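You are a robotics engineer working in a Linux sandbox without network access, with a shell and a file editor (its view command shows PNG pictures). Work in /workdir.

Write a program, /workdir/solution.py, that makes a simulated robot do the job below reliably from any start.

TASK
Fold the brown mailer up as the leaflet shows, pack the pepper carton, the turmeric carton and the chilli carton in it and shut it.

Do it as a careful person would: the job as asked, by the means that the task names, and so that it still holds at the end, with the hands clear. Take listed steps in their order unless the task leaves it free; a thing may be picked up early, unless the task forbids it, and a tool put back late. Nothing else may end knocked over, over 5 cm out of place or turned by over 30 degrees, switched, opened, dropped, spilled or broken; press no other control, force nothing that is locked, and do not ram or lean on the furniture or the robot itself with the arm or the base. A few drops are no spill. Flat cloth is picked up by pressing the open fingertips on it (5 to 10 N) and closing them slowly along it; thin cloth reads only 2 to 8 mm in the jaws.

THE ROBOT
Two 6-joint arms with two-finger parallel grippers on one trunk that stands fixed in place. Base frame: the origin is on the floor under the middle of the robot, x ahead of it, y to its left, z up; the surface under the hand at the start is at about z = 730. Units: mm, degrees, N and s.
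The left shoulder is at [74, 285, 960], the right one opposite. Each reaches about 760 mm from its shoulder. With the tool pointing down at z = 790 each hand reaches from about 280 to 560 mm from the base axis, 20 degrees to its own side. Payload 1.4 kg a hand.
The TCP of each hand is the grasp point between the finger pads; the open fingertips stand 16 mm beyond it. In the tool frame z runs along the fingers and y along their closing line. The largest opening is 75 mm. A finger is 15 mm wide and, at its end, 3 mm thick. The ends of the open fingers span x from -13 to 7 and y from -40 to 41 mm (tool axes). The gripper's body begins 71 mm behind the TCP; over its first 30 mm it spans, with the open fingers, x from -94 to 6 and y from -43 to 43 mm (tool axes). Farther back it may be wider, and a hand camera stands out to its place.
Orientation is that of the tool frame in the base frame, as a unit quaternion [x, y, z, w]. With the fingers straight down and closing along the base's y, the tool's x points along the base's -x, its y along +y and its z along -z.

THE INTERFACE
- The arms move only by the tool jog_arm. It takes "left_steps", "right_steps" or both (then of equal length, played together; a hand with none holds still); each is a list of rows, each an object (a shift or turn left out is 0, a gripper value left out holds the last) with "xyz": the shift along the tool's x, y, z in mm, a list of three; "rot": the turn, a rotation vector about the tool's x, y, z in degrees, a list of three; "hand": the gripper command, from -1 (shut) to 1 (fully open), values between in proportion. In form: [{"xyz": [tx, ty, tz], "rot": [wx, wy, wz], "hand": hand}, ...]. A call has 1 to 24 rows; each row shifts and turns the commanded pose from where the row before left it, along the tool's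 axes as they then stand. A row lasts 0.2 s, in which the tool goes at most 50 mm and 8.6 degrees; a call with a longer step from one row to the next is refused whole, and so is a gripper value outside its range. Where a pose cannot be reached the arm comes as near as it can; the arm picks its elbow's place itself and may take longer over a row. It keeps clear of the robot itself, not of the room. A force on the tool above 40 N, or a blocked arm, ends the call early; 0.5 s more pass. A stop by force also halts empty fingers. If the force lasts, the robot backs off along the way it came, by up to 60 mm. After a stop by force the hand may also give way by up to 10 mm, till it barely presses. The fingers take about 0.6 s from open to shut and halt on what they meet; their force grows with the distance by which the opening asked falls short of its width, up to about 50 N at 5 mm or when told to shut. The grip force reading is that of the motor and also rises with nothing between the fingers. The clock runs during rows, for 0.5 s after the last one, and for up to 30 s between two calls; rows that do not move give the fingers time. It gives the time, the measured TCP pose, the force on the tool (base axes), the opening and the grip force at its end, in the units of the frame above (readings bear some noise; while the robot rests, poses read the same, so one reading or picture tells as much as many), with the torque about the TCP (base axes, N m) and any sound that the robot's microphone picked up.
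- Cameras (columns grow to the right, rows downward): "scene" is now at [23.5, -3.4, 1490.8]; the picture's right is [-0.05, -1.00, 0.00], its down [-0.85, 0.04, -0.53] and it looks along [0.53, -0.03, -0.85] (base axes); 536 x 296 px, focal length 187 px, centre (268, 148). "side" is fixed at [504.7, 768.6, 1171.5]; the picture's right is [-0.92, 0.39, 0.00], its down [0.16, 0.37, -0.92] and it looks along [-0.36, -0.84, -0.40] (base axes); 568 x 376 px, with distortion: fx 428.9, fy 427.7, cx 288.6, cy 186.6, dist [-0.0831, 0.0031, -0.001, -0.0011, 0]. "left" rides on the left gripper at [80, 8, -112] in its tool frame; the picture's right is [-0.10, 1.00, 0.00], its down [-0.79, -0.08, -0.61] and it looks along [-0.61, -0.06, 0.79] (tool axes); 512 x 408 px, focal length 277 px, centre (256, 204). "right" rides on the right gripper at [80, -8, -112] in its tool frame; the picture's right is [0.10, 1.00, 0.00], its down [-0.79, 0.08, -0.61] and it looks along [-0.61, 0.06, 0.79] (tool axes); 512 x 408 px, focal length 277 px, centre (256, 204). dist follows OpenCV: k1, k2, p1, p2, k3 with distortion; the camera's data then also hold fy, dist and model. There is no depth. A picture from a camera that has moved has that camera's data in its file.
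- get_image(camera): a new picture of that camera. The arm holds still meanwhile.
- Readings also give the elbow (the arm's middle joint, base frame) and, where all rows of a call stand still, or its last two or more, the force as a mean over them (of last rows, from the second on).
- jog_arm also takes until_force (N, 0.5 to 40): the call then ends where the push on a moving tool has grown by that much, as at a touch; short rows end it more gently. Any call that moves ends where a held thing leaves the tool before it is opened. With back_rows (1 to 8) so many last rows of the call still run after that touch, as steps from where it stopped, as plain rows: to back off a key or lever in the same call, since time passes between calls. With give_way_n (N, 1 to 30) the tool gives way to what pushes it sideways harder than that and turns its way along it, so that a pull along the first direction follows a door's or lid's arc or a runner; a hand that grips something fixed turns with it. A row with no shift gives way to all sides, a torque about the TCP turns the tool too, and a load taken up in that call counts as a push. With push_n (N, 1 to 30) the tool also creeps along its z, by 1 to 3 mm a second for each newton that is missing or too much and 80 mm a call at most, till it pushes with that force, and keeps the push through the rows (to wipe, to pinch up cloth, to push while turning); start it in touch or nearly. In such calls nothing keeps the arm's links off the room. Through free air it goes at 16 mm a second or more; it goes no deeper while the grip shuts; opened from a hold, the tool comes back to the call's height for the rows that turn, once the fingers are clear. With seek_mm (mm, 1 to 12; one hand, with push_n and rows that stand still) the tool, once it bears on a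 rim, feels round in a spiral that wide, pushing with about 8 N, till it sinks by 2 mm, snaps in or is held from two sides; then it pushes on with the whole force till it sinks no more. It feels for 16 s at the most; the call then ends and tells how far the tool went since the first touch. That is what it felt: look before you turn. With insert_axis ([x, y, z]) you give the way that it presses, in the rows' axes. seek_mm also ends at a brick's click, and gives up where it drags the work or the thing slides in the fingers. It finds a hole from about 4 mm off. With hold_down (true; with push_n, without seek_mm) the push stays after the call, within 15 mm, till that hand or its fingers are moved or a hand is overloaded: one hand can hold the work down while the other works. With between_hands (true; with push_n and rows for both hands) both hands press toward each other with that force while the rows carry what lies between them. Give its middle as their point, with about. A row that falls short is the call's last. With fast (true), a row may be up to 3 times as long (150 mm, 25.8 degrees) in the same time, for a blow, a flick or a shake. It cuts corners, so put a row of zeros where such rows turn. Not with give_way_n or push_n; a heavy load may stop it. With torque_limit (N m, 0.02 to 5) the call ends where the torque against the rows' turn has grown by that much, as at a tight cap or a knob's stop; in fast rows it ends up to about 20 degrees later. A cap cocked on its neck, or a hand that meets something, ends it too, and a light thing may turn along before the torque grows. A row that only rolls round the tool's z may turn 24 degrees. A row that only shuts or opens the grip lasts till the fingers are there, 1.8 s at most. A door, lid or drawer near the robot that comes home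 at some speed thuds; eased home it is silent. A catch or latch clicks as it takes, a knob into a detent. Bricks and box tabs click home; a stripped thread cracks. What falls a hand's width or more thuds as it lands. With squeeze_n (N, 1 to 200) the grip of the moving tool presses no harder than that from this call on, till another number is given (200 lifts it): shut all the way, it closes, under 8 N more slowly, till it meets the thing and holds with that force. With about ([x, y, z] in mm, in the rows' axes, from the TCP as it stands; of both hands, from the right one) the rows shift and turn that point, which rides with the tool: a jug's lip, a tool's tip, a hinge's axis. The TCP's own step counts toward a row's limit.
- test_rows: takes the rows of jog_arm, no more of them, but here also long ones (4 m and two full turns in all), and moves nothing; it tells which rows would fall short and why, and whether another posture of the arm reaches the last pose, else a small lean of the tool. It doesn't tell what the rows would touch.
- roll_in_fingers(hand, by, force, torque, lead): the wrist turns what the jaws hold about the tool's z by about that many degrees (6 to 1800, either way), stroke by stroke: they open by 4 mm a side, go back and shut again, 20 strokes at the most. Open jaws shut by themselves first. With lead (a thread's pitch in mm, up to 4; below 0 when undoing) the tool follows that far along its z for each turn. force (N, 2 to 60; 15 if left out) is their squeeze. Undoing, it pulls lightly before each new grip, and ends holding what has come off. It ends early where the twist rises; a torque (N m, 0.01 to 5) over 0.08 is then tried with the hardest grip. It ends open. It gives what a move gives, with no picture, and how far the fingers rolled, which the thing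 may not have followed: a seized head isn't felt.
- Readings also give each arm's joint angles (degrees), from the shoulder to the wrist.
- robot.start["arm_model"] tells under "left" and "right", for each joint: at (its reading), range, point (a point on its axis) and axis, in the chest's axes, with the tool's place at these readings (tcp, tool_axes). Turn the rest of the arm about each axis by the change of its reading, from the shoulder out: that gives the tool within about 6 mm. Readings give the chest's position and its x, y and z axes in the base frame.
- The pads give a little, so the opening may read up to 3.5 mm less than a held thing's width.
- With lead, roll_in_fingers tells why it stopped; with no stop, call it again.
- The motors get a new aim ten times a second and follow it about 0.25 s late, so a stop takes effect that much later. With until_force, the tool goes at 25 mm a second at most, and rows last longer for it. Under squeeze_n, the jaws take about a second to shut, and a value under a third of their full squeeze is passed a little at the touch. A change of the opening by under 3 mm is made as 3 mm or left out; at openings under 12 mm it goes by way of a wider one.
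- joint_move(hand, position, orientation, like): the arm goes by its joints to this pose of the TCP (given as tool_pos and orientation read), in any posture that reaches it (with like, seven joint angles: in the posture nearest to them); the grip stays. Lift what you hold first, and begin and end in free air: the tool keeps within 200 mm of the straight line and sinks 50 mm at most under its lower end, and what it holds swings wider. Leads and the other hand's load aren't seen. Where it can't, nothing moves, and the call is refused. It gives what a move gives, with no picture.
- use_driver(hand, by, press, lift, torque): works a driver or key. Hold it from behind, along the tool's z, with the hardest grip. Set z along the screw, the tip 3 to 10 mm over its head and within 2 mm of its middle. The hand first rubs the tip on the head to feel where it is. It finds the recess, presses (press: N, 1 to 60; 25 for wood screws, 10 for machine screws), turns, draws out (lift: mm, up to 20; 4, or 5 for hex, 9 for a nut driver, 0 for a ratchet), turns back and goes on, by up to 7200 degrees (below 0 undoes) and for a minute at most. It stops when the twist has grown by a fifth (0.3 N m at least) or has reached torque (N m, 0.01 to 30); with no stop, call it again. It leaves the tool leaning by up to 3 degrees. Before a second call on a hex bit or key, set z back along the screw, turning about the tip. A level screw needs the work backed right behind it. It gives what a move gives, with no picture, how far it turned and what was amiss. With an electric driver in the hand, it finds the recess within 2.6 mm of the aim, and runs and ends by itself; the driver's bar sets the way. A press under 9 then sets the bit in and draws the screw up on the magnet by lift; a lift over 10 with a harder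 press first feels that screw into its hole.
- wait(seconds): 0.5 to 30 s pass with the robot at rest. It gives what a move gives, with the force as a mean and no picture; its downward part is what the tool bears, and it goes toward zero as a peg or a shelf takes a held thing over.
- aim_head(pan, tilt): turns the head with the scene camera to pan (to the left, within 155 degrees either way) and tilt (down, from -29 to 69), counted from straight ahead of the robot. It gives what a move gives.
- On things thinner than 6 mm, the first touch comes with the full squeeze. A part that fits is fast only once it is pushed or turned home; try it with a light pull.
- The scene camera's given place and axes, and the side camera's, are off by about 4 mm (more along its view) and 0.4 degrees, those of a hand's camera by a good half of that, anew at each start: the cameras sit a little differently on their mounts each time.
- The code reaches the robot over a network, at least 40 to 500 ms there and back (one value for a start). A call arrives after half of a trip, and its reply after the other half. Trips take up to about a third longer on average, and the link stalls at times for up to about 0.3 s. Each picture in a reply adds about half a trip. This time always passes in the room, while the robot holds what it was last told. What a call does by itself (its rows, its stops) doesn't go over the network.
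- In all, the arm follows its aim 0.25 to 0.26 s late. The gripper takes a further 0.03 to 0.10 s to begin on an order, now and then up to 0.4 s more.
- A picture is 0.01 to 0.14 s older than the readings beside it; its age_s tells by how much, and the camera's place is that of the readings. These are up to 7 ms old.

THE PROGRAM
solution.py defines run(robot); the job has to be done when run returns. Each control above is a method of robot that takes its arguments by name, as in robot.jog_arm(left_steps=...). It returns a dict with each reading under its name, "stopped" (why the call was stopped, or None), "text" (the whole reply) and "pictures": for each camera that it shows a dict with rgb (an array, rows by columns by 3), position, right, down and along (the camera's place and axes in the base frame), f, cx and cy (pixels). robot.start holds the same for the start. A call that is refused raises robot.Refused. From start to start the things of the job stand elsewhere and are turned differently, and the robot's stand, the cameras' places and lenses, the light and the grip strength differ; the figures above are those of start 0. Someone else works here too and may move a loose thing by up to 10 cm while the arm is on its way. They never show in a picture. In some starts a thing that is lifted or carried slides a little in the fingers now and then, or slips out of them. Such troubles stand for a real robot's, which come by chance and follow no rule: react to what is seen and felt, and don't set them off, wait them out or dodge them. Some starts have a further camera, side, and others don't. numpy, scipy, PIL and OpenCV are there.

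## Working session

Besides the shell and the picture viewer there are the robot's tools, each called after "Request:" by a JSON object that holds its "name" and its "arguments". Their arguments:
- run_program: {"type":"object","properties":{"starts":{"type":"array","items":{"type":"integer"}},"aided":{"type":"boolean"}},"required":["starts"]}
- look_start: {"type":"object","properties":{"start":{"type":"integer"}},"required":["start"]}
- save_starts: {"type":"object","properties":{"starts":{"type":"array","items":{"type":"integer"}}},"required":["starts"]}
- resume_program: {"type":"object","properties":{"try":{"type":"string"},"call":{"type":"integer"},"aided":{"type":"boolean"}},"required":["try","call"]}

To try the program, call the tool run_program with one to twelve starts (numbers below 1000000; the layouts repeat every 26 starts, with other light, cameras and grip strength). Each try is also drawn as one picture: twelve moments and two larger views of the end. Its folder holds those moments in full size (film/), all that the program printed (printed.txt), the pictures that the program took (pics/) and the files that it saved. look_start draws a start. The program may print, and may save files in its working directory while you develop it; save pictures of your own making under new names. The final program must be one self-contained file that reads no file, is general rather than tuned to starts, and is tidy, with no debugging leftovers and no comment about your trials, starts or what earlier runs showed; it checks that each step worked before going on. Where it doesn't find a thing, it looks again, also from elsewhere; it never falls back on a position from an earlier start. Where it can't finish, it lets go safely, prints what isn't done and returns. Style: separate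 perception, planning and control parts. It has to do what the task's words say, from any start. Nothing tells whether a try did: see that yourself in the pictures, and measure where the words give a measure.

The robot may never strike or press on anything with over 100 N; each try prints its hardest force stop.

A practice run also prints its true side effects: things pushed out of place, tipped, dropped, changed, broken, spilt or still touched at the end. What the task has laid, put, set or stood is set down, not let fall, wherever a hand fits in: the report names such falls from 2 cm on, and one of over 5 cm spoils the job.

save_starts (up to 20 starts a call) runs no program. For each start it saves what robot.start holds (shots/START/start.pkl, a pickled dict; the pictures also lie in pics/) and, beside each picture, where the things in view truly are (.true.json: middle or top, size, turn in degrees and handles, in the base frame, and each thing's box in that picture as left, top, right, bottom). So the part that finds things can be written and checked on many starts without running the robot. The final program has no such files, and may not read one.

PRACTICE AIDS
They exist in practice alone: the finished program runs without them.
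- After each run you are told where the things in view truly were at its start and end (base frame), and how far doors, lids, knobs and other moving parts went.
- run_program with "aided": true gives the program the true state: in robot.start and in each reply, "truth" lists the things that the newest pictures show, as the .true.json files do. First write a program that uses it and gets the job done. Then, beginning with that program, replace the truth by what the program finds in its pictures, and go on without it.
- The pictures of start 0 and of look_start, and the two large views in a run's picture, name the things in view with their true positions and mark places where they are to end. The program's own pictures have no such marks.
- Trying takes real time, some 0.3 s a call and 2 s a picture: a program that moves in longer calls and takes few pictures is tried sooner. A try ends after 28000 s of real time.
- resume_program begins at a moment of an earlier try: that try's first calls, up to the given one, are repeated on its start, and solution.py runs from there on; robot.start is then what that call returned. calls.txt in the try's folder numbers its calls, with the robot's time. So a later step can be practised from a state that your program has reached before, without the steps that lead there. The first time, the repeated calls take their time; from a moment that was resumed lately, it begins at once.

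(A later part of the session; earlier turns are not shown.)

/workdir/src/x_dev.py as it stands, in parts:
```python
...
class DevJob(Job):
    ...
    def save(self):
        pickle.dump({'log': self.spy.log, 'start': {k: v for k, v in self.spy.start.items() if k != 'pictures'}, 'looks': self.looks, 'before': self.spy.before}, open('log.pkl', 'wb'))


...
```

```bash
cd /workdir; cat src/job.py
```

```text
class Worker:
    """The moves and looks that all steps are made of."""
    FLAT_VIEWS = [((62, 40, 0), (8, -12), -60, 310), ((95, 40, 0), (5, -14), 0, 270), ((62, 40, 0), (20, 10), -90, 240),
                  ((62, 40, 0), (45, -5), -90, 260), ((62, 40, 0), (12, -33), -96, 250), ((62, 40, 0), (35, 0), -140, 260),
                  ((62, 40, 0), (32, 0), 0, 250)]
    BOX_VIEWS = [((40, 15, 45), (14, -20), -55, 300), ((30, 15, 45), (42, -8), -20, 290), ((35, 15, 45), (16, -36), -96, 290),
                 ((45, 15, 45), (45, -8), -90, 290)]
    HIGH_VIEW = ((60, 10, 0), (10, -14), -55, 420)

    def __init__(self, robot):
        self.robot, self.world, self.driver = robot, World(), Driver(robot)
        self.arms, self.move = self.driver.arms, self.driver.move
        self.eyes, self.strokes = Eyes(robot, self.arms, self.world), Strokes(self.world)
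        self.router, self.stager = Router(self.arms, self.world), Stager(self.arms, self.world)
        self.holder = self.carried = self.other_folds = None

    def reach(self, goals):
        goals = {side: self.arms[side].nearest(goal) for side, goal in goals.items()}
        try:
            moves = self.router.plan(goals)
        except NoWay:
            if len(goals) < 2:
                raise
            self.reach({RIGHT: self.stager.at_rest(RIGHT)})
            moves = self.router.plan(goals)
        for paths in moves:
            self.driver.play(paths)
            for side in paths:
                self.arms[side].aim = goals[side]

    def stroke(self, side, keys, speed=60.0, rest=0):
        if min(self.stager.gap({side: key.aim, -side: self.arms[-side].aim}) for key in keys) < 3:
            raise NoWay('the other hand is in the way')
        self.eyes.tracker.loosen(**{crease: 9.0 for key in keys for crease in key.angles})
        aims = [key.aim for key in keys]
        try:
            self.move({side: aims}, speed, rest)
        except Slip:
            if side == self.holder:
                raise
            passed = np.argmin([np.linalg.norm(self.arms[side].where(aim.tip) - aim.point) for aim in aims])
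            self.move({side: aims[passed:]}, speed, rest)
        for key in keys:
            self.world.angles.update(key.angles)

    def bear_down(self, ways):
        """Moves fingertips that press on the card, and sets one deeper or higher if its push is far from the wanted one."""
        self.move(ways, 45, rest=1)
        for _ in range(4):
            lacks = {arm: 1 + arm.force[2] / arm.aim.force[2] for arm in map(self.arms.get, ways)}
            if aims := {arm.side: arm.aim.sunk(np.clip(4 * lack, -2, 3)) for arm, lack in lacks.items() if abs(lack) > 0.6}:
                self.move(aims, 45, rest=1)

    def press(self, side, aim, others=None):
        """One hand presses the card down, while the other may go to its place."""
        self.reach({side: aim.backed(20), **(others or {})})
        self.bear_down({side: [aim.backed(3), aim]})

    def shift(self, side, shifts, through=()):
        """Moves a hand by the first of these shifts that it has room for."""
        aims = [(through[-1] if through else self.arms[side].aim).moved(shift) for shift in shifts]
        self.move({side: [*through, next((aim for aim in aims if self.stager.room(side, aim) > 1.5), aims[-1])]}, 110)

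    def withdraw(self, side, way, through=()):
        """Draws a hand back along its fingers, or more upwards where it has to."""
        along = (through[-1] if through else self.arms[side].aim).R[:, 2]
        self.shift(side, [part * way * unit(lift * Z - along) for part in (1, 0.6, 0.3) for lift in (0, 1, 9)], through)

    def let_go(self, side, opening=30.0):
        arm = self.arms[side]
        if self.holder == side:
            self.holder = None
            self.eyes.tracker.loosen(front=6)
        self.withdraw(side, 50, [arm.aim.backed(0), arm.aim.backed(0).opened(max(opening, arm.aim.opening))])

    def go_to_view(self, view, sides, frame=None):
        """Brings these hands to a viewpoint, and tells which of them got there."""
        frame = level(*self.world.mailer[:2, 3], -90, BOARD_Z) if frame is None else frame
        frame[0, 3] = max(frame[0, 3], 300)
        goals = {side: self.stager.viewpoint(side, frame, *view) for side in sides}
        for some in [sides] + [[side] for side in sides if len(sides) > 1]:
            if self.stager.gap({side: goals[side] if side in some else arm.aim for side, arm in self.arms.items()}) > 20:
                with suppress(NoWay):
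                    self.reach({side: goals[side] for side in some})
                    return some
        return []

    def free_hands(self):
        return [side for side in self.arms if side != self.holder]

    def views(self):
        return self.BOX_VIEWS if self.world.angles['back'] > 30 else self.FLAT_VIEWS[:4]

    def look(self, shift=6.0, turn=3.0, views=None, or_else=None):
        """Looks at the mailer with the free hands, from more viewpoints where the first ones do not bear the model out."""
        tracker, pictures = self.eyes.tracker, []
        tracker.loosen(shift, turn, **{name: 9 if name in (or_else or {}) else 1.5 for name in CREASES})
        for view in views or self.views():
            pictures = (pictures + [self.eyes.picture(side) for side in self.go_to_view(view, self.free_hands())])[-2:]
            if len(pictures) > 1:
                if tracker.update(pictures, False, or_else):
                    return pictures
                tracker.loosen(6, 3)
                if tracker.update(pictures, True, or_else):
                    return pictures
        raise Trouble('the mailer is not where it was')

    def calibrate(self, views):
        """Looks at the resting mailer from several postures, to learn where the hands truly are."""
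        pictures = []
        for view in views:
            taken = [self.eyes.picture(side) for side in self.go_to_view(view, self.free_hands())]
            pictures += [picture for picture in taken if self.eyes.tracker.update([picture])]
        if len({picture.arm.side for picture in pictures}) < 2:
            raise Trouble('the hands do not see the mailer')
        return pictures

    def survey(self):
        """Finds the mailer from the head, with the hands out of the way."""
        self.reach({side: self.stager.aside(side) for side in self.arms})
        for pan, tilt in ((0, 58), (-20, 50), (20, 66)):
            self.robot.aim_head(pan=pan, tilt=tilt)
            scene = self.eyes.picture()
            if (self.eyes.find_blank if self.world.angles['back'] < 30 else self.eyes.find_mailer)(scene):
                return scene
        raise Trouble('the mailer is not found')

    def recover(self):
        """Frees the hands and finds the mailer again, from high above it or from the head."""
        for ask_head in (False, True, True):
            try:
                self.clear_hands()
                if ask_head:
                    self.survey()
                self.look(12, 6, [self.HIGH_VIEW], self.other_folds)
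                return self.look(3, 2)
            except Trouble as trouble:
                print(f'While looking again: {trouble}.')
        raise Failure('finding the mailer again')

    def clear_hands(self):
        """Sets down what is carried, lets go and lifts both hands over all that may stand on the board."""
        if self.carried:
            (side, aim), self.carried = self.carried, None
            if self.arms[side].width > 34:
                self.reach({side: aim.moved(72 * Z)})
                self.move({side: aim.backed(0)}, 60)
        for side in sorted(self.arms, key=lambda side: side == self.holder):
            arm = self.arms[side]
            arm.carry()
            if self.stager.room(side, arm.aim, self.world.obstacles()) < 25 or arm.where(TIP)[2] < BOARD_Z + 70:
                with suppress(Trouble):
                    self.let_go(side, 45 if side == self.holder or arm.width > 0.6 else 0)
        self.holder = None
        for side, arm in self.arms.items():
            if (rise := BOARD_Z + 200 - arm.where(TIP)[2]) > 10:
                with suppress(Trouble):
                    self.shift(side, [part * rise * (Z - side * out * Y) for part in (1, 0.7, 0.4) for out in (0.3, 0)])

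    def give_up(self):
        try:
            self.clear_hands()
        except (Trouble, self.robot.Refused) as trouble:
            print(f'The hands are not clear: {trouble}.')

    def ensure(self, what, done, action, tries=3):
        """Acts until the pictures show that a step is done."""
        for _ in range(tries):
            if done():
                return
            try:
                action()
            except Trouble as trouble:
                print(f'While {what}: {trouble}.')
                self.recover()
        if not done():
            raise Failure(what)


class Job(Worker):
    """The steps of the leaflet, in their order."""
    LEANING_SLOPE, LID_SLOPE, TUCK_SLOPE, TUCK_GRIP = 73.0, 94.0, 118.0, 26.0
    SPRUNG_LID = dict(lid=46.0, tuck=58.0, wingL=92.0, wingR=100.0)
    row_closed = False

    def work(self):
        angles = self.world.angles
        self.get_ready()
        self.ensure('folding the front wall up', lambda: angles['front'] > 55, self.fold_front)
        self.ensure('lifting the lid', lambda: angles['back'] > 35, self.lift_lid)
        self.ensure('folding the back wall up', lambda: angles['back'] > 68, self.fold_back)
        for side in (LEFT, RIGHT):
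            self.fold_ears(side)
        for side in (RIGHT, LEFT):
            self.ensure('rolling the side walls in', lambda: self.world.locked(side), lambda: self.roll_side(side), 4)
        for name in CartonFinder.COLOURS:
            self.ensure(f'packing the {name} carton', lambda: name in self.world.packed, lambda: self.pack(name), 5)
        self.ensure('pushing the cartons together', lambda: self.row_closed, self.close_row, 4)
        self.ensure('shutting the lid', self.is_shut, self.shut_lid)

    def get_ready(self):
        self.ensure('looking for the blank', lambda: self.eyes.tracker.knows_arms(), self.first_look)

    def first_look(self):
        pictures = [self.survey()]
        pictures += [picture for side in self.arms if self.eyes.tracker.update([picture := self.eyes.picture(side)])]
        self.eyes.find_cartons(pictures + self.calibrate(self.FLAT_VIEWS[:2]))

    def lay_blank(self, goal):
        misses = [np.inf]

        def placed():
            """On its place, or near it and no nearer for the last drag."""
            misses.append(self.stager.miss(goal))
            return misses[-1] < 1 or 0.8 * misses[-2] < misses[-1] < 1.8

        self.ensure('clearing the board', lambda: not self.stager.in_the_way(goal), lambda: self.clear_way(goal), 8)
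        self.ensure('laying the blank straight', placed, lambda: self.drag(goal), 12)

    def clear_way(self, goal):
        name = self.stager.in_the_way(goal)[0]
        side = self.stager.nearer_hand(name)
        self.pull_carton(side, name, self.stager.free_spot(side, name, self.stager.taken_ground(goal)))

    def drag(self, goal):
        """Slides the blank under two fingertips. The soft arms trail behind, so they push ahead until they have arrived."""
        end, ways = self.stager.drag(goal)
        self.reach({side: way[0].moved(21 * Z) for side, way in ways.items()})
        self.bear_down({side: [way[0].moved(2 * Z), way[0].pushing(-11 * Z)] for side, way in ways.items()})
        self.bear_down({side: self.strokes.slide(ways[side], arm.aim, 0.5 * arm.force[2]) for side, arm in self.arms.items()})
        for _ in range(6):
            lags = {side: (way[-1].point - self.arms[side].where()) * [1, 1, 0] for side, way in ways.items()}
            if max(map(np.linalg.norm, lags.values())) < 3:
                break
            self.bear_down({side: self.arms[side].aim.pushing(0.7 * lag / (np.linalg.norm(lag) + 0.1) ** 0.5) for side, lag in lags.items()})
        self.move({side: [replace(arm.aim, force=-11 * Z), ways[side][-1].moved(25 * Z)] for side, arm in self.arms.items()}, 100)
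        self.world.mailer = end
        self.look(8, 4)

    def fold_front(self):
        self.lay_blank(self.stager.edge_place())
        if not self.eyes.tracker.knows_arms(closely=True):
            self.calibrate(self.FLAT_VIEWS[1:])
        under, over, away = self.strokes.front_wall()
        self.press(LEFT, self.strokes.press(LEFT, -10, 24, (30, 15), -44), {RIGHT: under[0].aim})
        self.stroke(RIGHT, under[1:], 40)
        self.stroke(RIGHT, over, rest=1)
        self.stroke(RIGHT, away, 100)
        self.withdraw(LEFT, 40)
        self.look()

    def pinch_wall(self, side, u, lean):
        """Takes the front wall between the fingers, follows its edge up and draws the mailer to its work place."""
        grip, front = self.strokes.wall_grip(side, u, lean), np.radians(self.world.angles['front'])
        slack, drop = 52 * np.cos(front), 52 * (1 - np.sin(front))
        around = grip.moved(-slack / 2 * self.world.mailer[:3, 1] - drop * Z).opened(34 + abs(slack))
        self.reach({side: around.backed(48 + drop), -side: self.stager.at_rest(-side)})
        self.holder = side
        self.move({side: [around, grip]}, rest=2)
        if self.arms[side].width < 0.6:
            raise Trouble('the front wall is not between the fingers')
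        place = self.stager.work_place()
        self.move({side: self.strokes.wall_grip(side, u, lean, place)}, 40)
        self.world.mailer = place
        self.eyes.tracker.settle(front=90.0)

    def release_wall(self):
        """Lets the front wall go; it leans out until a side wall holds its ear."""
        if self.holder:
            self.let_go(self.holder, 40)
            self.world.angles['front'] = 86.0 if any(map(self.world.locked, self.arms)) else 68.0

    def hold_wall(self, side):
        """Pinches the front wall, sets the mailer on its work place and holds it down there."""
        if self.holds_wall(side):
            return
        self.release_wall()
        if self.world.mailer[0, 3] < self.stager.NEAREST:
            self.pinch_wall(side, 40, 15)
            self.release_wall()
            self.look(8, 4)
        self.pinch_wall(side, 49 if self.world.locked(side) else 56, 36)
        self.move({side: replace(self.arms[side].aim, force=-8 * Z)}, 40)
        if self.world.angles['outer' + SUFFIX[-side]] < 25:
            self.eyes.tracker.loosen(**{ear + SUFFIX[-side]: 7 for ear in ('fear', 'bear') if self.world.angles[ear + SUFFIX[-side]] > 30})
        self.look(8, 4)
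        if not self.holds_wall(side):
            raise Trouble('the front wall has slid in the fingers')

    def holds_wall(self, side):
        u, v, _ = apply(inv(self.world.mailer), self.arms[side].where())
        return self.holder == side and self.arms[side].width > 0.6 and abs(v + 46) < 9 and 30 < side * u < 78

    def square_up(self):
        """Brings the mailer back to its work place if it has strayed."""
< truncated lines 298-316 >
...lf.world.mailer) - 6), -140))
        self.world.angles.update(front=74, back=5, lid=1, wingR=wing)
        self.eyes.tracker.loosen(5, 2, back=2, lid=2, wingR=2.9)
        self.eyes.tracker.update([self.eyes.picture(RIGHT)])
        self.stroke(RIGHT, strokes.lid_lift(), 80)
        self.withdraw(LEFT, 50)
        self.look(8, 4)

    def fold_back(self):
        self.square_up()
        rise, over, away = self.strokes.back_wall()
        self.press(LEFT, self.strokes.flap_press(LEFT), {RIGHT: rise[0].aim})
        self.stroke(RIGHT, rise[1:], 80)
        self.stroke(RIGHT, over, 40)
        self.driver.wait(5)
        self.stroke(RIGHT, away, 100)
        self.withdraw(LEFT, 50)
        self.world.angles.update(front=64, bearL=-15, bearR=-15)
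        self.eyes.tracker.loosen(front=9, bearL=9, bearR=9)
        self.look(10, 5)

    def open_ears(self, side):
        return [wall for wall in ('back', 'front') if self.world.angles[wall[0] + 'ear' + SUFFIX[side]] < 72]

    def fold_ears(self, side):
        self.ensure('folding the ears in', lambda: not self.open_ears(side), lambda: self.fold_ear(side), 6)

    def fold_ear(self, side):
        self.hold_wall(-side)
        for wall in self.open_ears(side)[:1]:
            keys, away = self.strokes.ear(side, wall)
            self.reach({side: keys[0].aim.backed(35)})
            self.stroke(side, keys, 70, rest=2)
            self.stroke(side, away, 100)
            self.eyes.tracker.loosen(**{'wing' + SUFFIX[side]: 6})
            self.look(4, 2.5)
            if wall in self.open_ears(side):
                self.release_wall()

    def stand_back(self, side):
        """Takes the lid, pushes the back wall upright with it and leans it back out of the way."""
        self.hold_wall(-side)
        self.take_lid(side)
        self.world.angles.update(back=90, lid=-5)
        upright, push = self.strokes.lid_grip(side, self.LEANING_SLOPE), 0 if self.world.locked(-side) else 6
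        self.move({side: [upright, replace(upright, force=self.world.mailer[:3, :3] @ [0, -push, -3])]}, 40)
        self.driver.wait(3)
        self.move({side: [upright, upright.opened(40), upright.opened(40).backed(90)]}, 70)
        self.world.angles['wing' + SUFFIX[side]] = 6
        self.eyes.tracker.loosen(back=6 * bool(push), lid=9, wingR=6, wingL=6)
        self.look(3, 2)

    def roll_side(self, side):
        strokes, angles = self.strokes, self.world.angles
        self.hold_wall(-side)
        if angles['outer' + SUFFIX[side]] < 25:
            self.fold_ears(side)
        self.ensure('standing the back wall up', lambda: self.world.free_to_roll(side), lambda: self.stand_back(side))
        self.hold_wall(-side)
        held, (under, roll, shut) = self.arms[-side].aim, strokes.side_wall(side)
        if angles['outer' + SUFFIX[side]] > 25:
            over = strokes.over_wall(side)
            self.reach({side: over[0].aim})
            self.stroke(side, over[1:] + roll[-1:])
        else:
            self.reach({side: under[0]})
            tipping = [strokes.tipped(held, -side, 8)] * 2 + [held.backed(0), held]
            self.move({side: under[1:] + [roll[0].aim, roll[1].aim], -side: tipping}, 50)
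            self.stroke(side, roll[2:], 70)
        self.stroke(side, shut, 40, rest=1)
        self.release_wall()
        self.shift(-side, [side * way * Y + 10 * Z for way in (110, 80, 55)])
        clicked = self.latch_wall(side)
        self.eyes.tracker.loosen(wingR=9, wingL=9, back=9)
        self.look(10, 5)
        if clicked and self.world.locked(side):
            folds = dict(outer=89.5, top=87, inner=93, fear=89.5, bear=89.5)
            self.eyes.tracker.settle(**{name + SUFFIX[side]: angle for name, angle in folds.items()})
            self.eyes.tracker.settle(**{wall: 89.5 for wall in ('front', 'back') if angles[wall] > 78})

    def latch_wall(self, side):
        """Shutting the tilted fingers lifts a side wall's tab over the base; tilting them on pushes it into its slot, with a click."""
        clamp, self.holder = self.strokes.wall_clamp, side
        self.driver.sounds()
        for first in (10, 14, 8, 18):
            self.move({side: [clamp(side, first, 30), clamp(side, first)]}, rest=2)
            for tilt in range(first + 8, 27, 4) if self.arms[side].width < 6 + 0.65 * first else ():
                if 'click' not in self.driver.heard:
                    self.move({side: clamp(side, tilt, force=(2, 0, -8))}, rest=1)
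            self.move({side: self.arms[side].aim.backed(0).opened(30)}, 80)
            if clicked := 'click' in self.driver.sounds():
                break
        self.move({side: clamp(side, 0, 27).moved(side * 8 * self.world.mailer[:3, 0])}, 80)
        self.let_go(side)
        return clicked

    def see_carton(self, side, name):
        """Looks for a carton with one hand from where it is, then from above its last place, then from the head."""
        if self.eyes.find_cartons([self.eyes.picture(side)], [name]).get(name, 99) < 3:
            return
        if name in self.world.cartons:
            place = self.world.cartons[name][:2, 3]
            for lean in (-15, -40, 15):
                if self.go_to_view(((0, 0, 10), (0, lean), -90, 290), [side], self.stager.facing(side, place)):
                    if self.eyes.find_cartons([self.eyes.picture(side)], [name]).get(name, 99) < 6:
                        return
        self.world.note_carton(name)
        self.eyes.find_cartons([self.survey()] + [self.eyes.picture(side) for side in self.arms], [name])
        if name not in self.world.cartons:
            raise Trouble(f'the {name} carton is not found')

    def still_there(self, side, name):
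        expected = self.world.cartons[name][:3, 3].copy()
        self.see_carton(side, name)
        return np.linalg.norm(self.world.cartons[name][:3, 3] - expected) < 25

    def pull_carton(self, side, name, goal):
        """Draws a carton over the board towards a goal."""
        first, *_ = self.stager.carton_pull(side, name, goal)
        self.reach({side: self.stager.hovering(first), -side: self.stager.at_rest(-side)})
        if not self.still_there(side, name):
            return
        first, last, end = self.stager.carton_pull(side, name, goal)
        self.reach({side: first.moved(25 * Z)})
        self.move({side: first}, 50, rest=1)
        self.move({side: [first.towards(last, 0.2)]}, 40)
        self.move({side: last}, 70, rest=1)
        off = last.moved(6 * unit(first.point - last.point))
        self.move({side: [off.moved(8 * Z), off.moved(25 * Z), self.stager.hovering(off)]}, 100)
        self.world.cartons[name][:2, 3] = end
        self.see_carton(side, name)

    def take_carton(self, name):
        """Grips a carton across its width, after drawing it to where that can be done. Gives the hand and its lean."""
        if name not in self.world.cartons:
            self.see_carton(RIGHT, name)
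        for _ in range(9):
            side = self.stager.nearer_hand(name)
            self.reach({-side: self.stager.at_rest(-side)})
            if not (grip := self.stager.carton_grip(side, name)):
                self.pull_carton(side, name, self.stager.free_spot(side, name))
                continue
            self.reach({side: grip[1].moved(45 * Z)})
            if self.still_there(side, name) and (grip := self.stager.carton_grip(side, name)):
                lean, aim = grip
                self.reach({side: aim.moved(25 * Z)})
                touching = replace(aim, force=-2.5 * Z)
                self.move({side: [aim.moved(9 * Z), aim.moved(4.5 * Z), aim, touching, touching.opened(30)]}, rest=2)
                if abs(self.arms[side].width - 38.5) > 3:
                    raise Trouble(f'the {name} carton is not between the fingers')
                return side, lean
        raise Trouble(f'the {name} carton cannot be taken')

    def pack(self, name):
        self.square_up()
        side, lean = self.take_carton(name)
        arm, tracker = self.arms[side], self.eyes.tracker
        self.world.note_carton(name)
        self.holder, self.carried = side, (side, arm.aim)
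        self.move({side: arm.aim.moved(72 * Z)}, 100)
        arm.carry(self.stager.held_carton(lean))
        self.reach({side: self.stager.carton_place(side, lean)[0].moved(-35 * self.world.mailer[:3, 1])})
        tracker.loosen(3, 1.5)
        if not tracker.update([self.eyes.picture(side)]):
            self.look()
        home = self.lower_carton(side, lean)
        self.move({side: home}, 40, rest=1)
        self.holder = self.carried = None
        arm.carry()
        aside = self.world.mailer[:3, 0] / 3
        self.move({side: [home.moved(max(width - 40, 0) * aside).opened(width) for width in (34, 34, 37, 37, 41, 41, 45)]}, rest=2)
        if len(self.world.packed) == 1:
            self.move({side: [arm.aim.backed(26), *self.stager.carton_shove(side)]}, 50)
        self.withdraw(side, 70)
        self.see_packed(name)

    def lower_carton(self, side, lean):
        """Lowers the carried carton to the mailer's floor, a little to one side if it lands on something."""
        for nudge in (0, 3.5, -3.5):
            over, down, home = self.stager.carton_place(side, lean, nudge)
            self.reach({side: over})
            self.move({side: [down.towards(over, 0.25), down]}, 50, rest=1)
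            if self.arms[side].where()[2] < down.point[2] + 4.5:
                return home
            self.move({side: over}, 80)
        raise Trouble('the carton does not go down')

    def see_packed(self, name):
        """Looks into the mailer, from more viewpoints if the first do not show a carton."""
        for first in range(len(self.BOX_VIEWS)):
            pictures = self.look(4, 2, self.BOX_VIEWS[first:] + self.BOX_VIEWS[:first])
            if name in self.eyes.find_cartons(pictures, [name], 14):
                return

    def close_row(self):
        """Pushes the cartons together from both side walls, to make room for the lid's wings.

        A finger that lands on a carton drags it off the wall instead, and has to come again."""
        finger, heights = self.strokes.row_finger, dict.fromkeys(self.arms, 23)
        self.reach({side: finger(side, 68, 32).backed(55) for side in self.arms})
        self.move({side: [finger(side, 68, 32), finger(side, 80, 28)] for side in self.arms})
        for _ in range(3):
            heights = {side: z if self.arms[side].bears_down() else z - 4 for side, z in heights.items()}
            self.move({side: finger(side, 80, z, push=3) for side, z in heights.items()}, 40, rest=1)
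        landed = any(arm.bears_down() for arm in self.arms.values())
        ways = {side: self.strokes.row_squeeze(side, z) for side, z in heights.items()}
        self.move({side: squeeze for side, (squeeze, _) in ways.items()}, 30, rest=2)
        span = np.linalg.norm(self.arms[LEFT].where() - self.arms[RIGHT].where())
        self.move({side: away for side, (_, away) in ways.items()}, 80)
        self.eyes.find_cartons(self.look(4, 2), doubt=5)
        self.row_closed = not landed and span < 3 * CARTON[0] + 24 and len(self.world.packed) == len(CartonFinder.COLOURS)

    def is_shut(self):
        return self.world.lid_slope() > 172

    def take_lid(self, side, others=None):
        strokes, slope = self.strokes, self.world.lid_slope()
        grip = replace(strokes.lid_grip(side, slope, 60), R=strokes.lid_grip(side, max(slope, 72)).R)
        self.reach({side: grip.backed(90), **(others or {})})
        self.move({side: [grip, strokes.lid_grip(side, max(slope, 76), 12), strokes.lid_grip(side, max(slope, 78))]}, 70, rest=2)
        if self.arms[side].width < 0.6:
            raise Trouble('the lid is not between the fingers')

    def tilt_lid(self, slope):
        self.world.mailer = self.stager.work_place()
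        self.stroke(self.holder, [Key(self.strokes.lid_grip(self.holder, slope), {'lid': slope - self.world.angles['back']})], 50)

    def release_lid(self, side, slope):
        self.move({side: self.strokes.lid_release(side, slope)}, 70)
        wing = 'wing' + SUFFIX[side]
        self.world.angles[wing] = min(self.world.angles[wing], 98)

    def fold_wing(self, side):
        self.look()
        slope = self.world.lid_slope()
        keys = self.strokes.wing(side, slope)
        self.reach({side: keys[0].aim.backed(30)})
        self.stroke(side, keys[:4], 70)
        self.stroke(side, keys[4:], 50, rest=2)
        if self.arms[side].width > 9:
            raise Trouble('the wing does not fold flat')
        return slope

    def shut_lid(self):
        self.fold_wings()
        self.other_folds = self.SPRUNG_LID
        self.fold_tuck()
        strokes = self.strokes
        self.stroke(LEFT, [strokes.tuck(LEFT, slope, 118, self.TUCK_GRIP, lean) for slope, lean in ((132, 12), (144, 22), (157, 30))], 40)
        self.stroke(LEFT, [strokes.lid_top(LEFT, *key) for key in ((159, 36, 10, 2), (165, 50, 0, 2), (180, 50, -5, 6))], 40, rest=2)
        self.withdraw(LEFT, 115)
        self.world.angles['lid'] = 90
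        self.look(8, 4, or_else=self.SPRUNG_LID)

    def fold_wings(self):
        """The left hand steadies the lid while the right one folds its wing; that one then holds the lid by it."""
        if self.world.lid_slope() > 112 or self.world.angles['wingL'] > 45:
            keys = self.strokes.lid_prop(LEFT, self.TUCK_SLOPE + 2)
            self.reach({LEFT: keys[0].aim.backed(60), RIGHT: self.stager.at_rest(RIGHT)})
            self.holder = LEFT
            self.stroke(LEFT, keys)
            self.fold_wing(RIGHT)
            self.withdraw(LEFT, 80)
        else:
            self.square_up()
            self.take_lid(LEFT, {RIGHT: self.stager.at_rest(RIGHT)})
            self.holder = LEFT
            self.tilt_lid(self.LID_SLOPE)
            self.release_lid(LEFT, self.fold_wing(RIGHT))
        self.holder = RIGHT
        for _ in range(3):
            if self.world.angles['wingL'] < 84:
                self.tilt_lid(self.LID_SLOPE)
                self.release_lid(LEFT, self.fold_wing(LEFT))
            self.tilt_lid(self.TUCK_SLOPE)
            self.look(8, 4)
            if self.world.angles['wingL'] >= 84:
                return
        raise Trouble('the left wing does not stay in')

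    def fold_tuck(self):
        """Folds the tuck far enough to go in behind the front wall, but no farther: its spring holds the lid shut."""
        slope = self.world.lid_slope()
        tuck = partial(self.strokes.tuck, LEFT, slope)
        self.reach({LEFT: tuck(-35, 44).aim})
        self.stroke(LEFT, [tuck(angle, 44, push=push) for angle, push in ((0, 0), (35, 2), (65, 3), (95, 4.5), (118, 5))])
        for opening in (34, 30, self.TUCK_GRIP):
            self.stroke(LEFT, [tuck(118, opening, push=4)], rest=2)
        self.stroke(LEFT, [tuck(118, self.TUCK_GRIP)])
        self.release_lid(RIGHT, slope)
        self.holder = None
        self.reach({RIGHT: self.stager.at_rest(RIGHT)})
```

```bash
cd /workdir; sed -n 290,322p src/job.py; cat src/strokes.py; cat runs/058_start208/printed.txt | cut -c1-400
```

```text
            raise Trouble('the front wall has slid in the fingers')

    def holds_wall(self, side):
        u, v, _ = apply(inv(self.world.mailer), self.arms[side].where())
        return self.holder == side and self.arms[side].width > 0.6 and abs(v + 46) < 9 and 30 < side * u < 78

    def square_up(self):
        """Brings the mailer back to its work place if it has strayed."""
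        off = inv(self.stager.work_place()) @ self.world.mailer
        if np.hypot(*off[:2, 3]) > 55 or abs(heading(off)) > 6 or self.world.mailer[0, 3] < self.stager.NEAREST:
            self.hold_wall(LEFT)
            self.release_wall()
            self.look()

    def lift_lid(self):
        """Tips the blank to get a finger under the lid, and gives the back wall its first fold."""
        if self.stager.cramped():
            self.lay_blank(self.stager.work_place())
        self.pinch_wall(LEFT, 40, 15)
        self.look(8, 4)
        strokes, grip, wing = self.strokes, self.arms[LEFT].aim, max(self.world.angles['wingR'], 10)
        beside = [strokes.under_lid(*point).aim for point in ((142, 150, 22), (138, 150, 7), (100 if wing < 20 else 68, 150, 6))]
        self.reach({RIGHT: beside[0]})
        self.move({LEFT: [strokes.tipped(grip, LEFT, 10)] * 2, RIGHT: beside[1:]})
        self.move({LEFT: [grip, grip.opened(30), grip.opened(30).moved(44 * Z)]})
        self.holder = None
        self.press(LEFT, strokes.press(LEFT, 66, -8, (40, off_platform(self.world.mailer) - 6), -140))
        self.world.angles.update(front=74, back=5, lid=1, wingR=wing)
        self.eyes.tracker.loosen(5, 2, back=2, lid=2, wingR=2.9)
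        self.eyes.tracker.update([self.eyes.picture(RIGHT)])
        self.stroke(RIGHT, strokes.lid_lift(), 80)
        self.withdraw(LEFT, 50)
        self.look(8, 4)


@dataclass
class Key:
    """An aim of the working hand, and the crease angles to expect when it is there."""
    aim: Aim
    angles: dict = field(default_factory=dict)


def polar(hand, hinge, out):
    """Aims about a level crease: radius, fold angle and the push that the crease needs."""
    hinge, out = np.array([*hinge, 0.0]), np.array([*out, 0.0])

    def at(radius, angle, push=0.0, **style):
        c, s = np.cos(np.radians(angle)), np.sin(np.radians(angle))
        return hand(*(hinge + radius * (c * out + s * Z)), force=push * (c * Z - s * out), **style)
    return at


class Strokes:
    """The ways of the fingers for each fold, laid out on the mailer as it was last seen.

    Card springs back to a little over half of its fold, so each crease is folded almost flat to leave it square."""
    CLAMP_Z = 20.0

    def __init__(self, world):
        self.world = world

    def faces_away(self):
        return self.world.mailer[1, 0] > 0

    def hand(self, side, **style):
        """A hand on its own side of the mailer, whichever way that faces."""
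        return Hand(self.world.mailer * [-1 if self.faces_away() else 1, 1, 1, 1], side, **style)

    def press(self, side, u, v, lean, camera):
        return self.hand(side, lean=lean, camera=camera, tip=LOWEST)(u, v, 1, force=(0, 0, -15))

    @staticmethod
    def slide(way, pressing, friction):
        """A fingertip goes along a way, as deep and as hard as it presses at its start, and pushes against the friction."""
        depth = way[0].point[2] - pressing.point[2]
        return [b.sunk(depth).pushing(pressing.force + friction * unit(b.point - a.point + 1e-6 * Z)) for a, b in zip(way, way[1:])]

    def flap_press(self, side):
        """Both fingertips, wide apart, on a side flap: they keep the blank from turning."""
        return self.hand(side, lean=(40, 0), camera=0, tip=(7, 0, 16), opening=54)(160, 0, 1, force=(0, 0, -22))

    def wall_grip(self, side, u, lean, frame=None):
        """The front wall between the fingers."""
        frame = self.world.mailer if frame is None else frame
        return Hand(frame, side, (lean, off_platform(frame)), 0, (0, 0, 0))(u, -46, 37)

    def tipped(self, aim, side, angle):
        """An aim that rides with the mailer as this is tipped over its bottom edge on one side."""
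        T = turn_about(apply(self.world.mailer, [side * 85, 0, 0]), self.world.mailer[:3, 1], side * angle)
        return replace(aim, point=apply(T, aim.point) + 2 * Z, R=T[:3, :3] @ aim.R, force=np.zeros(3))

    def front_wall(self):
        """Under the corner that overhangs the board; up and over; and back."""
        lean, outside = ((20, -5), -107) if self.faces_away() else ((5, -16), -113)
        hand = self.hand(RIGHT, lean=lean, camera=0, tip=(2, 0, 16))
        at = polar(hand, (70, -46), (0, -1))
        fold = lambda *angles: [Key(at(39, angle), {'front': angle}) for angle in angles]
        return ([Key(hand(70, outside - 1, 18)), Key(hand(70, outside + 1, -9)), Key(hand(70, -87, -8))] + fold(10, 32, 55),
                fold(75, 95, 115, 135, 148, 158), fold(140, 115, 90) + [Key(at(45, 60), {'front': 88})])

    def behind_back(self, radius, angle, push, lean, back, lid=0):
        at = polar(self.hand(RIGHT, camera=-90, tip=(4, 0, 16)), (52, 46), (0, 1))
        return Key(at(radius, angle, push, lean=lean), {'back': back, 'lid': lid})

    def under_lid(self, u, v, z, lean=(54, -4), back=0, lid=0, wing=0):
        return Key(self.hand(RIGHT, lean=lean, camera=-90, tip=(4, 0, 16))(u, v, z), {'back': back, 'lid': lid, 'wingR': wing})

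    def lid_lift(self):
        """From under the wing up to past square, back, and out to the right."""
        under, behind = self.under_lid, self.behind_back
        return [under(66, 149, 4.5, (54, -4), 10, 4, 40), under(54, 143, 26, (54, -2), 25, 8, 44), under(52, 128, 56, (53, 2), 38, 12, 40),
                under(52, 104, 76, (52, 6), 52, 16, 28), *self.back_rise(), behind(74, 114, 2.5, (36, 8), 110, 6), behind(76, 85, 0, (46, 12), 80),
                behind(78, 62, 0, (50, 10), 62), under(52, 114, 42, (52, 6), 53, 0, 23), under(150, 136, 40, (52, 2), 53, 0, 23)]

    def back_rise(self):
        behind = self.behind_back
        return [behind(78, 66, 2, (50, 10), 62, 12), behind(76, 85, 2.2, (46, 12), 80, 14), behind(75, 105, 2.5, (40, 10), 100, 10)]

    def back_wall(self):
        """In behind the back wall and up; over until the lid lies on the base; and away."""
        under, behind, back = self.under_lid, self.behind_back, self.world.angles['back']
        way_in = [under(150, 136, 40, (52, 2), back, 0, 23), behind(78, min(back - 20, 50), 0, (52, 6), back)]
        over = [behind(56, 141, 4, (20, 3), 140, 6), behind(45, 151, 6, (14, 0), 150), behind(44, 155, 7, (12, 0), 154, -5)]
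        away = [behind(48, 140, 0, (24, 5), 135), behind(46, 110, 0, (42, 10), 108), behind(44, 85, 0, (48, 14), 88), behind(44, 60, 0, (48, 14), 88),
                under(135, 78, 45, (48, 14), 88, 0, 18)]
        return way_in + self.back_rise() + [behind(72, 125, 3, (30, 6), 120, 8)], over, away

    def ear(self, side, wall):
        """A fingertip's way round an ear's crease, and away. The back wall gives, the less the lower its ear is pressed."""
        rest, ear, keys = self.world.angles[wall], wall[0] + 'ear', []
        if wall == 'front':
            table = [(-45, rest, (34, -73), (28, -3), 0), (0, rest, (36, -73), (32, -3), 0), (45, rest, (38, -73), (38, 0), 0),
                     (90, rest, (40, -73), (38, 0), 0), (130, rest, (41, -73), (34, 0), -10), (168, rest, (39, -73), (32, 0), -20)]
        else:
            start = min(self.world.angles[ear + SUFFIX[side]] - 28, -45)
            table = [(start, rest, (29, 61), (42, 8), -90), (0, rest + 2, (30, 61), (44, 4), -90), (45, 87, (34, 64), (54, -10), -100),
                     (90, 85, (34, 65), (56, -22), -111), (125, 80, (34, 60), (53, -35), -123), (166, 74, (34, 58), (51, -41), -128)]
        for angle, tilt, (radius, v), lean, camera in table:
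            frame = panel_frames({wall: tilt, ear + 'R': angle})[ear + 'R']
            aim = self.hand(side, lean=lean, camera=camera)(*apply(frame, [83 + radius, v, -4]), force=frame[:3, 2] * max(angle, 0) / 70)
            keys.append(Key(aim, {ear + SUFFIX[side]: max(angle, 0)}))
        return keys, [keys[4], Key(keys[4].aim.backed(60), {ear + SUFFIX[side]: 90, **({'back': 80} if wall == 'back' else {})})]

    def side_wall(self, side):
        """The inner finger's way under a side flap, up and over; then both fingers close on the double wall."""
        hand, S = self.hand(side, camera=-90, lean=(45, -10)), SUFFIX[side]

        def key(outer, over, lean, opening=0.0):
            frame = panel_frames({'outerR': outer, 'topR': over / 2, 'innerR': over / 2})['innerR']
            aim = hand(*apply(frame, [178, -6, -2]), force=frame[:3, 2] * min(over, 80) / 35, lean=lean, opening=opening, tip=(0, opening / 2 + 1, 16))
            return Key(aim, {'outer' + S: outer, 'top' + S: over / 2, 'inner' + S: over / 2})

        under = [hand(228, -10, 24), hand(214, -10, 7), hand(180, -8, 7)]
        roll = [key(8, 6, (45, -10)), key(22, 20, (45, -14)), key(45, 41, (42, -20)), key(68, 60, (34, -26), 20), key(85, 80, (24, -28), 50),
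                key(86, 110, (20, -28), 50)]
        shut = [Key(hand(79, -6, 27, lean=(10, -28), opening=26)), Key(self.wall_clamp(side, 0, 24), {'outer' + S: 90, 'top' + S: 88, 'inner' + S: 92})]
        return under, roll, shut

    def over_wall(self, side):
        """The inner finger's way onto a side wall that has sprung half open."""
        hand = self.hand(side, camera=-90, lean=(34, -28), opening=50, tip=(0, 26, 16))
        return [Key(hand(u, -6, z)) for u, z in ((98, 80), (92, 58), (55, 56))]

    def wall_clamp(self, side, tilt, opening=0, force=(0, 0, 0)):
        """A side wall between the fingers, which are tilted inwards: the outer one lies on its top, the inner one presses its foot."""
        slant = np.radians(tilt)
        beyond = (52 - self.CLAMP_Z) * np.tan(slant)
        u = 88 + beyond - max(opening, 8 + beyond) / 2 / np.cos(slant)
        return self.hand(side, camera=-90, lean=(-tilt, -28))(u, -6, self.CLAMP_Z, opening=opening, force=force)

    def row_finger(self, side, u, z, opening=44, push=0, lean=0):
        """The inner finger's pad, with a side wall between the open fingers."""
        return self.hand(side, camera=-90, lean=(lean, -32), opening=opening, tip=(0, opening / 2, 16))(u, 1, z, force=(push, 0, 0))

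    def row_squeeze(self, side, z):
        """The inner finger pushes the cartons off a side wall till the outer one meets it, and lets go. The right wing needs more room."""
        opening = 21 + 3 * side
        away = self.row_finger(side, 91 - opening, z + 13, 36)
        return self.row_finger(side, 85.5 - opening, z, opening, -4, 3), [self.row_finger(side, 89 - opening, z, 36), away, away.backed(65)]

    def lid_frame(self, slope, back=None):
        """The frame of the lid's crease: u along it, z along the lid and v out of its outer face."""
        back = np.radians(self.world.angles['back'] if back is None else back)
        return self.world.mailer @ pose(rot(X, slope - 90), [0, 46 + 52 * np.cos(back), 52 * np.sin(back)])

    def lid_hand(self, side, slope):
        return Hand(self.lid_frame(slope), side, lean=(70, 0), camera=0)

    def lid_grip(self, side, slope, opening=0.0):
        """The lid between the fingers, from its side."""
        return self.lid_hand(side, slope)(59, 0, 29, opening=opening)

    def lid_prop(self, side, upright):
        """A fingertip's way in under the tuck of a lid that leans over the mailer, and up with it."""
        tuck, slope = np.radians(self.world.angles['tuck']), self.world.lid_slope()
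        along, inward = np.array([0, -np.sin(tuck), np.cos(tuck)]), -np.array([0, np.cos(tuck), np.sin(tuck)])

        def key(slope, gap):
            spot = apply(self.lid_frame(slope), 90 * Z + 32 * along + gap * inward)
            aim = Hand(pose(self.world.mailer[:3, :3], spot), side, (74, -4), -90)(52, 0, 0)
            return Key(aim, {'lid': slope - self.world.angles['back']})

        return [key(slope, 24)] + [key(step, 9) for step in np.linspace(slope, min(slope, upright), 5)]

    def lid_release(self, side, slope):
        """The front finger gives way to the wing as it springs back, and the hand draws off sideways."""
        hand = self.lid_hand(side, slope)
        wide, out = hand(59, 2, 29, tip=(0, -28, 16), opening=56), hand.frame[:3, 1]
        return [hand(59, 0, 29), wide, wide.backed(45).moved(4 * out), wide.backed(75).moved(8 * out)]

    def wing(self, side, slope):
        """The back finger's way round a wing's crease; it ends with the wing squeezed flat onto the lid."""
        hand, wing = self.lid_hand(side, slope), 'wing' + SUFFIX[side]

        def key(angle, radius, opening):
            c, s = np.cos(np.radians(angle)), np.sin(np.radians(angle))
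            push = max(angle, 0) / 55 * (opening > 30)
            return Key(hand(77 + radius * c + 2 * s, 2 * c - radius * s, 44 - max(angle - 90, 0) / 7, force=(-push * s, -push * c, 0),
                            tip=(0, opening / 2 + 1, 16), opening=opening), {wing: max(angle, 0)})

        return [key(-40, 32, 50), key(0, 32, 50), key(45, 32, 52), key(90, 32, 56), key(125, 31, 52), key(150, 27, 34), key(165, 22, 16),
                Key(self.lid_grip(side, slope), {wing: 172})]

    def tuck(self, side, slope, tuck, opening, lean=0, push=0.0):
        """The front finger on the tuck's outer face, with the other finger behind the lid."""
        lid, c, s = self.lid_frame(slope), np.cos(np.radians(tuck)), np.sin(np.radians(tuck))
        point = apply(lid, [0, 2 * c - 33 * s, 90 + 33 * c + 2 * s])
        hand = Hand(pose(self.world.mailer[:3, :3] @ rot(X, lean), point), side, (25, 0), 0, (7, opening / 2 + 1, 16), opening)
        return Key(replace(hand(12, 0, 0), force=-push * lid[:3, :3] @ [0, c, s]), {'lid': slope - self.world.angles['back'], 'tuck': max(tuck, 0)})

    def lid_top(self, side, slope, opening, lean, force):
        """The back finger on the lid's outer face."""
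        frame = pose(self.world.mailer[:3, :3] @ rot(X, lean), apply(self.lid_frame(slope), [0, 1.5, 58]))
        aim = Hand(frame, side, (25, 0), 0, (7, -opening / 2 - 1, 16), opening)(12, 0, 0)
        return Key(replace(aim, force=-force * Z), {'lid': slope - self.world.angles['back'], 'tuck': 92})
0 {'wingR': 50, 'front': 72} [ 0.8 -2.5 -0.3] [0.6 3.7 9.7]
1 {'back': 12, 'wingR': 51, 'lid': 3, 'front': 72} [ 3.5 -2.2 -3.8] [ 0.3  3.4 12.4]
2 {'outerL': 2, 'back': 32, 'wingR': 48, 'lid': 4, 'front': 72} [ 3.2 -2.6 -3.8] [ 0.4  6.6 14. ]
3 {'outerL': 5, 'back': 37, 'wingR': 36, 'lid': 20, 'front': 72} [ 1.7 -4.4 -2.6] [-1.6  7.1 17.5]
4 {'back': 41, 'wingR': 25, 'lid': 62, 'front': 72} [-0.7 -1.4  1.7] [-0.1  2.5 10.4]
5 {'bearL': -5, 'back': 58, 'wingL': -5, 'wingR': 25, 'lid': 62, 'front': 72} [ 4.4  0.8 -0.6] [-0.1  1.   9.9]
6 {'bearL': -8, 'back': 71, 'wingL': -28, 'wingR': 25, 'lid': 66, 'front': 72} [ 6.1 -0.8  2. ] [-0.3  2.  11.7]
7 {'bearL': -12, 'back': 80, 'wingL': -55, 'wingR': 25, 'lid': 70, 'front': 72} [ 2.4 -1.7  4. ] [-1.9  2.2 10.3]
ALL DONE 308.8
```

```bash
cd /workdir; python3 -c "
from PIL import Image
import glob
fs=[f'runs/058_start208/pics/{n}_scene.png' for n in (231,234,237,240,243,246)]
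ims=[Image.open(f).crop((170,120,400,296)).resize((230*3,176*3),Image.LANCZOS) for f in fs]
W,H=ims[0].size
o=Image.new('RGB',(W*3,H*2))
for i,m in enumerate(ims): o.paste(m,((i%3)*W,(i//3)*H))
o.save('v/s58.png')
fs=[f'runs/058_start208/pics/{n}_left.png' for n in (232,235,238,241,244,247)]
ims=[Image.open(f) for f in fs]
W,H=ims[0].size
o=Image.new('RGB',(W*3,H*2))
for i,m in enumerate(ims): o.paste(m,((i%3)*W,(i//3)*H))
o.save('v/l58.png')
"
```

```text
(no output)
```

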